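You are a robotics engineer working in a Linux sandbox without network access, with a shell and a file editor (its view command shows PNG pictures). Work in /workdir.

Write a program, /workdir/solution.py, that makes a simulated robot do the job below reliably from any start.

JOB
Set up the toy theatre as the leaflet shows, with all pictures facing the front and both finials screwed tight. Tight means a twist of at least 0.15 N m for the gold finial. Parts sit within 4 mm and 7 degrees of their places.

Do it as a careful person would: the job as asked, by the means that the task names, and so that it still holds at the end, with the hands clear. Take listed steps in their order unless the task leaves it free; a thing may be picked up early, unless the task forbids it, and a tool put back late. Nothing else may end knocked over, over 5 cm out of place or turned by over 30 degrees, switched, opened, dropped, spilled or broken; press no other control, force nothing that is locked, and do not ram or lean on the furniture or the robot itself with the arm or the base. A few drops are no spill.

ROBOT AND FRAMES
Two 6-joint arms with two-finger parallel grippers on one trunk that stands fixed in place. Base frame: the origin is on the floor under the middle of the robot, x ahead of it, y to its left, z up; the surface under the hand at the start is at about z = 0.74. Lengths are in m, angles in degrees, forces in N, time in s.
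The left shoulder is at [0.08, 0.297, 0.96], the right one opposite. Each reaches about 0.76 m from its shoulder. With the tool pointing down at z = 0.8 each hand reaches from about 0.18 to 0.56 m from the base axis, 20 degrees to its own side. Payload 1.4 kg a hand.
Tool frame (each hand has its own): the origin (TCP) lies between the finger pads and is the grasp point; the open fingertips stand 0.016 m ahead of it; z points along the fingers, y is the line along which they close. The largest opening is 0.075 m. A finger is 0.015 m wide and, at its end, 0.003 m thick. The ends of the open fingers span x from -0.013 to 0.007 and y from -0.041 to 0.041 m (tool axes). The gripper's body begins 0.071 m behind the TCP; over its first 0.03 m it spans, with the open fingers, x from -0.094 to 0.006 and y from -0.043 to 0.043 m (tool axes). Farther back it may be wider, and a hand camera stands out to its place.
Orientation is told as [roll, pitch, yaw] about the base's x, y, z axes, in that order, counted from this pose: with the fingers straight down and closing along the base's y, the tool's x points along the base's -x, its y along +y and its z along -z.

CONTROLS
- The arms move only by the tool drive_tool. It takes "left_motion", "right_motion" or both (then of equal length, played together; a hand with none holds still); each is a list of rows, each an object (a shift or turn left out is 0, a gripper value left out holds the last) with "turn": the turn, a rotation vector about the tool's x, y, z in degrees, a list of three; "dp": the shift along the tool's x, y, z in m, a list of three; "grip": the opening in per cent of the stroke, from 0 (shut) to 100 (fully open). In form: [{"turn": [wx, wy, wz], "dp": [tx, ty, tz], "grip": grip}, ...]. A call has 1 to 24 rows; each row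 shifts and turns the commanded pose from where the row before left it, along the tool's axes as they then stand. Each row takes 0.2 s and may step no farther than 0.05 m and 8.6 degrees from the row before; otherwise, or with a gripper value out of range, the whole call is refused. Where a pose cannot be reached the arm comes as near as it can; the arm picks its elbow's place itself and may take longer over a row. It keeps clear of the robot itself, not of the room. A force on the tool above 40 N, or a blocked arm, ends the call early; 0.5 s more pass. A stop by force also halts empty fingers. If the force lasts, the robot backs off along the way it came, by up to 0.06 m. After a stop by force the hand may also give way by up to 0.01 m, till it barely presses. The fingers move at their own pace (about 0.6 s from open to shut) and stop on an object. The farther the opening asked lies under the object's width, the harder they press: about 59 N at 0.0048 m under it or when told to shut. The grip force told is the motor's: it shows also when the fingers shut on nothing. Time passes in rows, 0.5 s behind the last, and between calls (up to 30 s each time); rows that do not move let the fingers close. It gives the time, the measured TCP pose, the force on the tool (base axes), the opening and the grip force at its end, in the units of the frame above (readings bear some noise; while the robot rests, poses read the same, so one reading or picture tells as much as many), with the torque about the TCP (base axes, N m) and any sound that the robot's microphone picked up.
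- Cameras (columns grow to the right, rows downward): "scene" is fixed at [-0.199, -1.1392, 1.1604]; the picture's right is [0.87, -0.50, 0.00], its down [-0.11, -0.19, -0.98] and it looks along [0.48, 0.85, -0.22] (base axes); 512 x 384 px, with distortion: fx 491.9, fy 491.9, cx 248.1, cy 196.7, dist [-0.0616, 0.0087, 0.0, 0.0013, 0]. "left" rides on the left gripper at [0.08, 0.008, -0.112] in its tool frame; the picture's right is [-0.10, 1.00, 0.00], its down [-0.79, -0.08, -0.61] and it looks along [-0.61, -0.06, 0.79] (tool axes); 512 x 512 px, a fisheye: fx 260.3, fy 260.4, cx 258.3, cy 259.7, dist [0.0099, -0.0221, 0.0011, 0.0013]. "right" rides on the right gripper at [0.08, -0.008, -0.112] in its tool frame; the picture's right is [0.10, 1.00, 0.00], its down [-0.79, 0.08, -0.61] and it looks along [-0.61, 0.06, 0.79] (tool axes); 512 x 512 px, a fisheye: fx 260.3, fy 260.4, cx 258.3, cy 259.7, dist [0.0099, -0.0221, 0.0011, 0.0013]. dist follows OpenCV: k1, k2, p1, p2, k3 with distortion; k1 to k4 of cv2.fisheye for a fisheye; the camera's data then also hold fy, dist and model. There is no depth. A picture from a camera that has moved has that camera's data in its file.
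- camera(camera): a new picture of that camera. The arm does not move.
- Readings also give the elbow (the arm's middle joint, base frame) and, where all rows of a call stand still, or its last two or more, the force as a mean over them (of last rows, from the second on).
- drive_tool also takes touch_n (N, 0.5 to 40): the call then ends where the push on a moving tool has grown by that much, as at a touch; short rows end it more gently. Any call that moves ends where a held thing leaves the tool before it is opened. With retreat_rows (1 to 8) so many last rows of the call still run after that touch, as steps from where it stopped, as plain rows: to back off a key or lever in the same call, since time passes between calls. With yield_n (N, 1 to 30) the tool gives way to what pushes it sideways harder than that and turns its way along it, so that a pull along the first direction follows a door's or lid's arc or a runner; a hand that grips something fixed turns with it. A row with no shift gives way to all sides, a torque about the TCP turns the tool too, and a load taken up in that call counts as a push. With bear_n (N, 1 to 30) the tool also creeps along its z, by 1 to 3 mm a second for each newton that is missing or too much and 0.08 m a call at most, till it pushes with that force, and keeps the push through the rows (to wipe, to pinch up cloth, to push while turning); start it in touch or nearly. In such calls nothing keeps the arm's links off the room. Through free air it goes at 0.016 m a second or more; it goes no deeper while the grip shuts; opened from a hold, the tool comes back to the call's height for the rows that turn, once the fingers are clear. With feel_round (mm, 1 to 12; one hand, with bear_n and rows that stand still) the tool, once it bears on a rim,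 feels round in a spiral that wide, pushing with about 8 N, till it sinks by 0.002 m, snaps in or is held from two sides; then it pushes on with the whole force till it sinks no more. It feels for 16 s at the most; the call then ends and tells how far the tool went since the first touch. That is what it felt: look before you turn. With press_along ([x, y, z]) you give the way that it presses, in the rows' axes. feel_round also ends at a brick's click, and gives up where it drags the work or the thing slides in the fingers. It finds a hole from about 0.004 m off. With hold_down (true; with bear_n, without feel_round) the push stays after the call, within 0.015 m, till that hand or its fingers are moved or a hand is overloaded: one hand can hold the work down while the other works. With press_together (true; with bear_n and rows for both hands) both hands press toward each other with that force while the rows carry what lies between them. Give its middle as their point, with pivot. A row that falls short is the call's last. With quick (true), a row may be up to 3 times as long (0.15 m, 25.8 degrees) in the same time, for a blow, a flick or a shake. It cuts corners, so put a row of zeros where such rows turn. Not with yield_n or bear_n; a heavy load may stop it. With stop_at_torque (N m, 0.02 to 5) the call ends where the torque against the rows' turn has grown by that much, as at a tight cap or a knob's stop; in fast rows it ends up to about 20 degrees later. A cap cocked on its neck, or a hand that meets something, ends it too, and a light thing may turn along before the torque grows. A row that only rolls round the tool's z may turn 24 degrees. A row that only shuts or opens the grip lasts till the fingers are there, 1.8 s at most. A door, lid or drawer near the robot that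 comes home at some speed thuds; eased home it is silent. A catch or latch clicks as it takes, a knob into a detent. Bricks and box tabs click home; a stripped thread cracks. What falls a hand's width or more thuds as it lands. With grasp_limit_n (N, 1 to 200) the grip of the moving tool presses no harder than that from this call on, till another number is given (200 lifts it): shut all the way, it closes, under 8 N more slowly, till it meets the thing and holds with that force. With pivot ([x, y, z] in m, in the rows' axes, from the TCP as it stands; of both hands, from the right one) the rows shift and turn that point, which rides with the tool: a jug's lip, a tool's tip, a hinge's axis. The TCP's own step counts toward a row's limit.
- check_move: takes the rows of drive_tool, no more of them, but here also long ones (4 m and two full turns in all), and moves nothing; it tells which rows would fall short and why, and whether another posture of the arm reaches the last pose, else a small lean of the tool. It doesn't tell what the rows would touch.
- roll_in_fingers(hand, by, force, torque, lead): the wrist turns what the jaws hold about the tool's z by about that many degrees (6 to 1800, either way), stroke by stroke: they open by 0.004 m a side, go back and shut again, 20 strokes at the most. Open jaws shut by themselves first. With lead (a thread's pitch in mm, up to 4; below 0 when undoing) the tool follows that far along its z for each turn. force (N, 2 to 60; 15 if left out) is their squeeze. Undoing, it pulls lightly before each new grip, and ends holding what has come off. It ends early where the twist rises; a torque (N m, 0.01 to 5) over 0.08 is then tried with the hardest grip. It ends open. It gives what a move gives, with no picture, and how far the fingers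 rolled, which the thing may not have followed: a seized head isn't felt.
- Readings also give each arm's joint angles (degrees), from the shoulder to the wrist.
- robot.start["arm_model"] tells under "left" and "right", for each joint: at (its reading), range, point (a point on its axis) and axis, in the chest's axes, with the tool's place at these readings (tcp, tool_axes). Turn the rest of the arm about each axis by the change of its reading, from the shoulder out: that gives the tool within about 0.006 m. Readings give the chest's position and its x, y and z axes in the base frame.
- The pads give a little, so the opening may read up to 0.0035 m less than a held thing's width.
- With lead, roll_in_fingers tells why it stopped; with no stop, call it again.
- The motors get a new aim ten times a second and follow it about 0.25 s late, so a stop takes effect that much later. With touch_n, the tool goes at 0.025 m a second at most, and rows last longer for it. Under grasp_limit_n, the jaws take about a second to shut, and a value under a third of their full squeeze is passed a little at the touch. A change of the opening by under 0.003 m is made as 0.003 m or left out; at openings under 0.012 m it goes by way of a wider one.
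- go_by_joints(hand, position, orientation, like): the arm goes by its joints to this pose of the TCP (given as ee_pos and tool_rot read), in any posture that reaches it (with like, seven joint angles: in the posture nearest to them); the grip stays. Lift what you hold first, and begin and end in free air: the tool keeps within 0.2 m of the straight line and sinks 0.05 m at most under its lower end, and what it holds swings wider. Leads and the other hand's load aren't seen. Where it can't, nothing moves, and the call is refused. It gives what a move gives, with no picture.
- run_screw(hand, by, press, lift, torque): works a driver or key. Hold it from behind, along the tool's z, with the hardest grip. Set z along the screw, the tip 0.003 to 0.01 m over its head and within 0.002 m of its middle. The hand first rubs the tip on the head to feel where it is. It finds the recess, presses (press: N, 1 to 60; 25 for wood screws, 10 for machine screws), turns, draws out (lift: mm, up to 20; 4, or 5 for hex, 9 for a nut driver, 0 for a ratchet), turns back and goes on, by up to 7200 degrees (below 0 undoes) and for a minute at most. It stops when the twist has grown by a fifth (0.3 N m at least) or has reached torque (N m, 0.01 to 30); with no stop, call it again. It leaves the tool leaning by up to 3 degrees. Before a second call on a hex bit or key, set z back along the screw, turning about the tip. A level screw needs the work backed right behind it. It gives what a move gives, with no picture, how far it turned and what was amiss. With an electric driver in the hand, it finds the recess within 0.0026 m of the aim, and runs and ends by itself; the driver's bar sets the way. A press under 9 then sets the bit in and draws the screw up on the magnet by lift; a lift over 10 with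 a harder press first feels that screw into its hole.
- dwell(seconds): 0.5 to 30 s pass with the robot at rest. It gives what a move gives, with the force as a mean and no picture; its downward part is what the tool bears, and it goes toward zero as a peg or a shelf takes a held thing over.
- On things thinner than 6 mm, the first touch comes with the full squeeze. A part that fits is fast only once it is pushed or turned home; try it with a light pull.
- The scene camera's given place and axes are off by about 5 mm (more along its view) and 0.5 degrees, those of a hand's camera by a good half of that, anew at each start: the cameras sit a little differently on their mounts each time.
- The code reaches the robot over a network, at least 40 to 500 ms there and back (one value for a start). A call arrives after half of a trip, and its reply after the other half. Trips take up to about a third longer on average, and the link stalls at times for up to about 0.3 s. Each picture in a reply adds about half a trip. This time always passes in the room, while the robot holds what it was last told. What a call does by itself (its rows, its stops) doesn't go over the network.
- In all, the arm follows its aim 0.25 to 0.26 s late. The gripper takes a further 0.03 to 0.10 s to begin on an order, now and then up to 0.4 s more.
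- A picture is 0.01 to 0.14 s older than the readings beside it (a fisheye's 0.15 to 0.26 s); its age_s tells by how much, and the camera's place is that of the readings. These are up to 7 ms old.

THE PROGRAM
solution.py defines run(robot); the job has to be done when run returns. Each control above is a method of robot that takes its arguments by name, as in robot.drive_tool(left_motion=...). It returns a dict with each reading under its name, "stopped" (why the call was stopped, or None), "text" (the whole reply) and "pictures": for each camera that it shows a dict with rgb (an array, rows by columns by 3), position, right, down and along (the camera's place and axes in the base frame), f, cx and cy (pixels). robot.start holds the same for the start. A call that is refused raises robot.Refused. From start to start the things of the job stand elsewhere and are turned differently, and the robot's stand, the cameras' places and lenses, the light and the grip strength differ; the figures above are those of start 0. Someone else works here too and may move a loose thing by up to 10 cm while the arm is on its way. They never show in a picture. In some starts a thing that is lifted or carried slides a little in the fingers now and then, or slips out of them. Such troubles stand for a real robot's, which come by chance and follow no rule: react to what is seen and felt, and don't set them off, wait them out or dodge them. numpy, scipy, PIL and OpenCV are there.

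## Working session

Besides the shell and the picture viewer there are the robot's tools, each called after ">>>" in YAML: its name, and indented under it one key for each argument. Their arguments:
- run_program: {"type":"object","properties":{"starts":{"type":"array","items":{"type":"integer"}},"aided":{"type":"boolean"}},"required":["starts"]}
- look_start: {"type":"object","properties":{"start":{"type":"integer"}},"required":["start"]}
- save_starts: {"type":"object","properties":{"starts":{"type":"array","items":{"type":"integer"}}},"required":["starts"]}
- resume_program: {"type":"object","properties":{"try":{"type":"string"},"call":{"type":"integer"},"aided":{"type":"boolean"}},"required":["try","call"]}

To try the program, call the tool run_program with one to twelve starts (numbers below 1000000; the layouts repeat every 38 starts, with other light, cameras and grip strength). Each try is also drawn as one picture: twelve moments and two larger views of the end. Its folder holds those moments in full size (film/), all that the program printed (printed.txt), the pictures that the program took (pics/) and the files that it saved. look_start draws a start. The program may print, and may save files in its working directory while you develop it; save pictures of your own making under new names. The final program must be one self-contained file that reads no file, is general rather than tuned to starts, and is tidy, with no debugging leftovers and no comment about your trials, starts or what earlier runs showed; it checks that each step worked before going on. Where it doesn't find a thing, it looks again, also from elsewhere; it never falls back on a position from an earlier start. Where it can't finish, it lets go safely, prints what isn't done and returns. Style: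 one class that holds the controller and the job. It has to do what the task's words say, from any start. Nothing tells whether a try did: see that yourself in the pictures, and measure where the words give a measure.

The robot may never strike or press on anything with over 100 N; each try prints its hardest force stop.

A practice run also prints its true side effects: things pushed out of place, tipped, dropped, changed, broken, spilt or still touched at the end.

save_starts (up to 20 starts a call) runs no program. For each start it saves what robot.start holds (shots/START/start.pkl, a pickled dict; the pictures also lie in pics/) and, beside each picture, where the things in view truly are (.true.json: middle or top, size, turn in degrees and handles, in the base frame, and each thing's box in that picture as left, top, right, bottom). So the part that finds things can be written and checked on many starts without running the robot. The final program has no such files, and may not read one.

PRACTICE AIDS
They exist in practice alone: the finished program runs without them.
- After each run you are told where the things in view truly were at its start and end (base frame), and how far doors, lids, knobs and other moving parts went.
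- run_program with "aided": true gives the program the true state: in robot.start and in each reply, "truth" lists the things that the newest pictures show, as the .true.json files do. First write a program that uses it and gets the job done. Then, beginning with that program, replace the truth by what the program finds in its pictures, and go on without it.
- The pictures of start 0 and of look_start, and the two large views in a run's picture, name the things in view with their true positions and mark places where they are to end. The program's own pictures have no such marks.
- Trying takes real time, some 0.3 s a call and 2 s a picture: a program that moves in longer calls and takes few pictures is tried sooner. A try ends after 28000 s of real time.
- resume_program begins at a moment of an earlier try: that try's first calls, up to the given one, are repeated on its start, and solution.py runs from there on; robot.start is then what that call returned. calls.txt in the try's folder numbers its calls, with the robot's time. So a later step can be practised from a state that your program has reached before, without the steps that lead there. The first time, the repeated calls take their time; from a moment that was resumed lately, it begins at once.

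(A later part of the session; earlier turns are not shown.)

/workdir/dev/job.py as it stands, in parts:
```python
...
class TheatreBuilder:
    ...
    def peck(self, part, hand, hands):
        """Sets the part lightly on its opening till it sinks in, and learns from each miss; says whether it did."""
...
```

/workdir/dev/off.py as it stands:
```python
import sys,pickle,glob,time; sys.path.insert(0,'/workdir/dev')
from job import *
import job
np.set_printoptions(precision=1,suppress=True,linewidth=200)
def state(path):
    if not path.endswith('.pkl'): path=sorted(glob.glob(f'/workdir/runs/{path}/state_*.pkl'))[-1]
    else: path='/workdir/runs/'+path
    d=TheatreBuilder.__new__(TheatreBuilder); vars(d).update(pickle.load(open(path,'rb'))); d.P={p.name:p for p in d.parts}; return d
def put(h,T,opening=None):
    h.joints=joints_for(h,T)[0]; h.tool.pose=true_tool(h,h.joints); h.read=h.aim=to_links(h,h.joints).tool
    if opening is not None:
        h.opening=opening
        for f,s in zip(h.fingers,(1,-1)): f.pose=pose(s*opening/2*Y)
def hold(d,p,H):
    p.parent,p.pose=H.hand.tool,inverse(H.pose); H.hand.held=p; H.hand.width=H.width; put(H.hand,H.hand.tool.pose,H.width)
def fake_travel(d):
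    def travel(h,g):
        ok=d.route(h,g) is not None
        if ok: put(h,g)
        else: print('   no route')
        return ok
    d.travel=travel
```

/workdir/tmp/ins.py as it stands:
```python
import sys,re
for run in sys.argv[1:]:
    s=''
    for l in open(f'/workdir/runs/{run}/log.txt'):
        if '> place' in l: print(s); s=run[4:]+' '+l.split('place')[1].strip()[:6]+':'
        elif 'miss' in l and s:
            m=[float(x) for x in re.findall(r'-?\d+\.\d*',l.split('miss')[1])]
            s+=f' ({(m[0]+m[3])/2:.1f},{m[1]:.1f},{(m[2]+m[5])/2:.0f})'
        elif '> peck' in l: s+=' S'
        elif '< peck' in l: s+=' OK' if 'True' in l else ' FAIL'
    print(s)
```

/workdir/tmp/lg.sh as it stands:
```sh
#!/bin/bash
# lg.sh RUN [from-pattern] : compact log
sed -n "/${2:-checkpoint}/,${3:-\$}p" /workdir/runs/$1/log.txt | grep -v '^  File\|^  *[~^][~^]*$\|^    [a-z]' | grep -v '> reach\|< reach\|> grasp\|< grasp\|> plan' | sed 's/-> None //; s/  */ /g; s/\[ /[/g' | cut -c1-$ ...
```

```bash
cd /workdir
python tmp/ins.py 019_start{8,23,11} | sed 's/^\(start[0-9]* .......\).* S/\1 S/'; tmp/lg.sh 019_start8 'checkpoint.*right post' | grep -v "^ *$" | cut -c1-200 | head -75
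```

```text
start8 flower: S (0.3,0.3,16) (0.2,-0.9,7) OK (0.2,-0.9,-0) (-0.5,-1.3,0)
start8 creatu: S (-1.1,0.8,16) (-0.3,-0.2,4) OK (-0.2,-0.5,-0) (-0.3,-0.5,-0)
start8 pine t: S (-0.2,0.3,16) (-0.4,-0.3,5) OK (-0.5,0.3,-0) (-0.2,0.2,0)
start8 oak tr: S (0.6,0.6,15) (-0.5,-1.4,5) OK (-0.3,-2.0,1) (-0.5,-1.9,0)
start8 tower : S (-1.8,-0.9,14) (-0.1,-0.4,4) OK (0.1,-0.2,0) (-0.2,0.6,0)
start8 mounta: S (-0.6,2.3,14) (0.0,0.1,5) OK (0.2,-0.4,0) (-0.1,-0.5,0)
start8 night : S (-1.9,3.8,11) (-1.0,2.6,9) (0.3,0.7,2) OK (0.3,0.1,-0) (0.3,0.3,-0)
start8 left p: S (-1.9,-1.5,17) (-1.6,-1.4,12) (0.2,-0.3,7) OK (0.4,-0.3,-0) (0.5,-0.5,-0)
start8 right : S (0.6,1.9,17) (0.1,-0.0,10) OK (0.1,0.1,-0) (0.3,0.2,-0)

start23 flower: S (0.0,0.3,16) (0.8,0.9,10) (-1.1,-0.9,7) OK (-0.8,-0.1,0) (-0.4,-0.5,0)
start23 creatu: S (-0.6,1.4,16) (-0.3,-0.8,8) OK (-0.1,-0.3,-0) (-0.2,-0.8,0)
start23 pine t: S (-0.9,-0.1,16) (0.2,-0.4,8) OK (-0.5,0.0,-0) (-0.4,0.2,0)
start23 oak tr: S (-0.5,-0.7,17) (0.1,-0.6,8) (2.3,-0.8,11) (-0.2,0.3,6) OK (-0.2,0.1,1) (0.0,-0.0,0)
start23 tower : S (-0.4,0.2,16) (-0.2,0.1,4) OK (0.1,-0.3,-0) (-0.0,-0.2,0)
start23 mounta: S (1.0,0.9,16) (0.3,-0.0,7) OK (0.2,-0.2,0) (-0.1,0.2,0)
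start23 night : S (0.1,2.0,14) (-0.3,-0.1,4) OK (-0.2,0.1,0) (-0.1,-0.2,0)
== checkpoint 262 right post t=375.9
 #262 < plan -> [4.152,[thing,thing]] 1.0s 
 #262 > pick right post thing
 #263 < set_opening right 0.03 1.5s F[0. -0.6 -0.1] w29.5
 #264 < travel right [393.7 -355.5 797.5] -> True 3.2s F[0. 0.1 1.3] w29.5 err[0.4 -0. 1.4 -0.2 0.1 0.3]
 #265 align ok 0.1s [(592, 0.82)] {'stage': (0, 0.0), 'right post': (238, 0.85)} r[1.5 0.3 0.3 0.1 0.1 -0.2] pt[-1.7 0.1 1. -0.1 0.2 -0.2]
 seen 0.83 col 0.51
 #266 < move right [391.2 -356.6 766.2] 2.5s F[0.5 -0.3 0.6] w29.5 err[-0.5 -0.5 0.6 -0. 0.1 -0.3]
 #267 align ok 0.1s [(469, 0.83)] {'stage': (0, 0.0), 'right post': (199, 0.84)} r[1.1 -0.4 0.2 0.1 0.2 -0.1] pt[-0.8 0.2 0.1 -0. 0.1 1.9]
 seen 0.82 col 0.54
 #268 < set_opening right 0 2.9s F[0.2 0.5 2.2] w15.2
 #269 < move right [391.4 -356.2 819.1] 4.9s F[-0.4 0.2 -0.4] w15.2 err[-0.1 -0.6 -0.7 -0. 0.1 -0.3]
 #269 < pick 16.8s 
 #269 > hand_over right post right thing
 #271 < travel right [370.3 -106.5 928.7] -> True 11.7s F[-0.4 -1.1 -0.7] w15.2 err[-0. -2.8 -2.7 -0.3 0.2 -0.7]
 #272 < set_opening left 0.036 1.4s F[0.1 -0.2 0.6] w36.0
 #274 < travel left [341.5 -9.7 931.9] -> True 8.4s F[-0.1 0. 2.3] w36.0 err[1.7 0.9 -0.1 -0. 0.5 0.4]
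 #276 align ok 0.2s [(577, 0.85), (1098, 0.78)] {'stage': (305, 0.87), 'right post': (400, 0.82)} l[-0. 0.5 -0.9 0. -0.1 -0.3] r[1.1 0.5 -1.1 0.1 0.2 0.2] st[-0.3 -0.2 0. 0. 0. 0.1] pt[3.6 -0.2 0.4 -0
 seen 0.91 col 0.47
 #277 < move left [340.8 -30.1 929.9] 2.5s F[-1.1 1.6 0.4] w36.0 err[1. -0. -1. 0.1 0.3 0.2]
 #279 align ok 0.2s [(595, 0.89), (1102, 0.77)] {'stage': (312, 0.89), 'right post': (394, 0.87)} l[0.7 -0.3 -0.9 0. -0. 0.1] r[-0. 0.2 -0.1 0. 0. -0. ] pt[0.7 0. -0.1 -0. -0.1 -0.2]
 seen 0.93 col 0.46
 #280 < move left [338.2 -59.6 924.8] 3.0s F[-1.3 2.1 1.9] w36.0 err[0.5 0.3 -1.5 0.2 0.4 0.2]
 #282 align ok 0.2s [(637, 0.87), (1090, 0.76)] {'stage': (338, 0.82), 'right post': (373, 0.86)} l[-0.2 -0.5 -0.5 0.1 -0. -0. ] r[0. 0.1 0. 0. 0. -0. ] pt[-0.3 -0.1 0.1 -0.1 0.1 0. ]
 seen 0.90 col 0.44
 #283 < move left [338.2 -59.4 925. ] 2.5s F[-0.5 0. -1.5] w36.0 err[0.4 0.1 2.6 -0.2 -0.3 0.1]
 #284 < set_opening left 0 2.0s F[-0.2 1.1 0.1] w15.2
 #285 < set_opening right 0.036 1.4s F[-0.4 0.3 0.3] w36.0
 #286 < move right [374.3 -120.5 976.3] 3.6s F[-0.3 0.1 -0.5] w36.0 err[-0.8 0.5 0.6 -0.1 0.1 0.4]
 #286 < hand_over 42.0s 
 #286 > place right post left
 #286 > park right
 #287 < travel right [270. -360. 970.] -> True 7.1s F[3.3 -2.6 1.1] w36.0 err[0.2 1.3 -0.5 0.2 0.1 0.4]
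 #287 < park -> True 7.1s 
 #288 < travel left [392.2 -177.3 931.7] -> True 7.1s F[3.1 -4.5 0.3] w15.2 err[0.8 0.2 0.7 -0.2 -0.1 -0.2]
 #289 align ok 0.1s [(677, 0.9)] {'stage': (95, 0.99), 'right post': (216, 0.84)} l[1.8 0.1 1.2 -0.3 0.5 0.2] pt[-0.1 -0.8 0.1 -0.3 0. -0.8]
 seen 0.93 col 0.19 miss [1.9 0.4 40.6 1.8 0.4 40.6] tilt [0. -0.4 -0.9]
 #290 < set_opening right 0 1.5s F[0.2 0.2 0.1] w0.0
 #290 > aim right array 0.19 0.6109 [[0.4 -0. 1. ]]
 #291 < travel right [432.4 -253.6 896.7] -> True 3.6s F[-3.2 0.1 0.7] w0.0 err[-1.8 -1. 1.4 -0.4 0.6 -0.1]
 #291 < aim -> True 3.8s 
 #293 align ok 0.3s [(682, 0.89), (1117, 0.8)] {'stage': (396, 0.88), 'right post': (472, 0.77)} l[-0. -0.1 -0.6 -0.1 0. 0.1] r[-0.2 -1.6 -0.7 0. -0.2 -0.2] pt[0. 1. 0.9 0.1 -0.1 -0.5]
 seen 0.96 col 0.39 miss [1.9 1.4 41.6 1.7 1.4 41.5] tilt [0.2 -0.6 -1.3]
 #293 > peck right post left [left,right]
 #294 < move left [392.1 -177.6 907.8] 0.004 2.9s F[2.3 -0.8 0.6] w15.2 err[0.4 0.8 -1. 0.2 0.1 -0.1]
 #296 align ok 0.2s [(623, 0.87), (1093, 0.8)] {'stage': (382, 0.87), 'right post': (462, 0.74)} l[0.5 0.3 0.1 -0.1 0.1 0. ] r[-0. 0.1 -0. -0. -0. -0. ] pt[-0.1 0. -0.3 0. -0. -0.3]
 seen 0.93 col 0.39 miss [0.7 1.9 17.3 0.6 1.9 17.2] tilt [0.3 -0. -0.3]
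 #297 < move left [392.1 -177.6 897.5] 0.002 3.4s F[2.1 -1.2 0.2] w15.2 err[0.2 -0.3 1.3 -0. 0.1 0.2]
 #299 align ok 0.2s [(622, 0.86), (1068, 0.79)] {'stage': (377, 0.82), 'right post': (443, 0.74)} l[0.2 0.3 -0.1 -0. -0. 0. ] r[0. 0. 0. -0. 0. 0.] pt[-0. 0. -0.2 0.1 -0. -0.1]
 seen 0.94 col 0.39 miss [0.1 -0. 9.6 0.1 -0. 9.6] tilt [0. 0.1 0.1]
 #299 < peck -> True 10.2s 
 #300 < move left [392.3 -177.6 885.2] 0.002 9.0s F[0.6 0.6 2.3] w15.2 err[0. 0. 3.4 -0.1 0.2 -0. ]
 #302 align ok 0.2s [(590, 0.87), (1044, 0.79)] {'stage': (356, 0.81), 'right post': (428, 0.76)} l[-0.3 0.2 -0.3 -0.1 0. 0. ] r[0. 0. 0. -0. 0. -0.] pt[0. 0.2 0. 0.2 -0. -0.1]
 seen 0.91 col 0.37 miss [0.1 0.1 -0.1 0.1 0.1 -0.1] tilt [0.1 0.1 -0. ]
 #303 < move left [392.3 -177.5 889.1] 0.002 7.4s F[0.9 -0.2 -0.6] w15.2 err[0.6 0.3 0.4 -0. -0.1 0.1]
 #304 < set_opening left 0.025 2.1s F[0.4 -1.1 0.3] w25.1
 #305 < move left [393.1 -155. 934.4] 1.9s F[-0.1 -0.2 -0.3] w25.1 err[-1.3 1.2 -3.2 0.5 0.4 -0. ]
 #307 align ok 0.2s [(648, 0.92), (1101, 0.8)] {'stage': (379, 0.85), 'right post': (472, 0.83)} l[-0.7 -2.1 1.4 0.1 0.1 0.3] r[-0. 0. 0. 0. 0. -0.] st[-0. 0.3 0. 0. 0. -0. ] pt[-0.4 0. -0.6 0.2 -0.1 
 seen 0.92 col 0.43 miss [0.3 0.2 -0.1 0.4 0.2 -0.2] tilt [0.1 -0.2 0.1]
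 #307 < place 57.4s 
#307 < build 853.3s 
== checkpoint 307 end t=444.5Traceback (most recent call last):
  File "/workdir/tmp/ins.py", line 8, in <module>
    s+=f' ({(m[0]+m[3])/2:.1f},{m[1]:.1f},{(m[2]+m[5])/2:.0f})'
             ~^^^
IndexError: list index out of range
```

View /workdir/runs/019_start8/film.png

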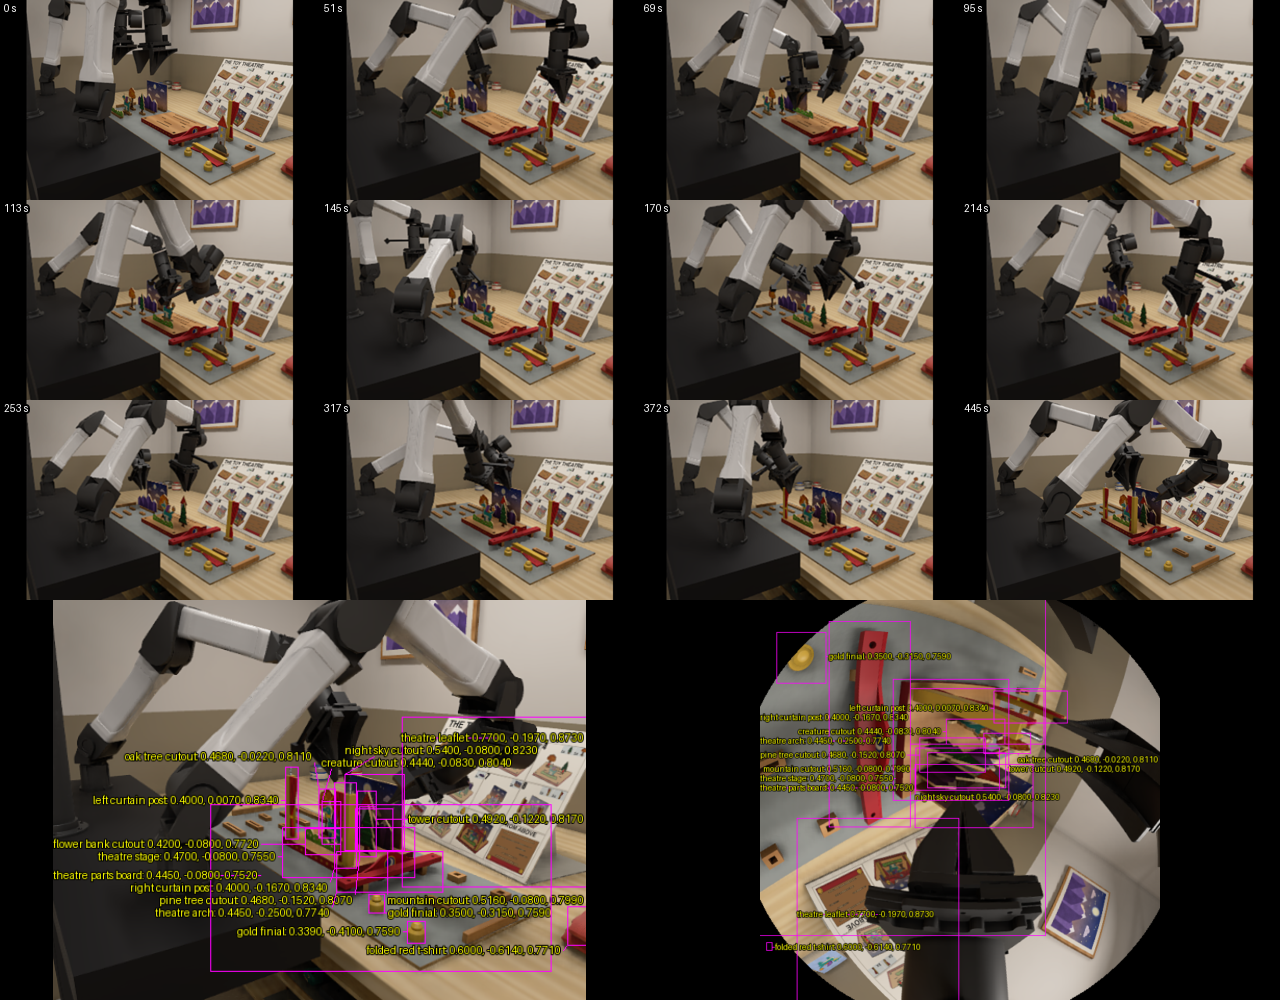

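```bash
cd /workdir; ls dev dev/tmp 2>/dev/null; ls tmp 2>/dev/null; wc -l dev/*.py
```

```text
dev:
__pycache__
arm.py
base.py
dbg.py
find.py
harness.py
job.py
kit.py
mfit.py
off.py
plan.py
quick.py
replay.py
see.py
truth.py
vis.py
a.png
a1.py
a2.py
a3.py
b.png
board1.0.pkl
board2.2.pkl
c1.py
c2.py
c3.py
col.pkl
dry.py
f1.py
f2.py
f3.py
g1.py
ins.py
lay12.pkl
lay15.pkl
lay17.pkl
lay19.pkl
lay25.pkl
lay29.pkl
lay33.pkl
lay36.pkl
lay37.pkl
lay4.pkl
lay5.pkl
lay7.pkl
lg.sh
loc23.pkl
loc8.pkl
m1.py
m2.py
m3.py
m4.py
m5.py
m6.py
m7.py
m8.py
m9.py
m_fric.py
m_guard.py
m_noise.py
mont.py
p1.py
p2.py
p3.py
p4.py
r1.py
r2.py
r3.py
s1.py
s2.py
s3.pkl
s3.py
s4.py
s5.py
s6.py
t1.py
   200 dev/arm.py
    98 dev/base.py
    23 dev/dbg.py
   142 dev/find.py
    85 dev/harness.py
   538 dev/job.py
   135 dev/kit.py
    50 dev/mfit.py
    22 dev/off.py
   110 dev/plan.py
    34 dev/quick.py
    19 dev/replay.py
   393 dev/see.py
     9 dev/truth.py
    50 dev/vis.py
  1908 total
```

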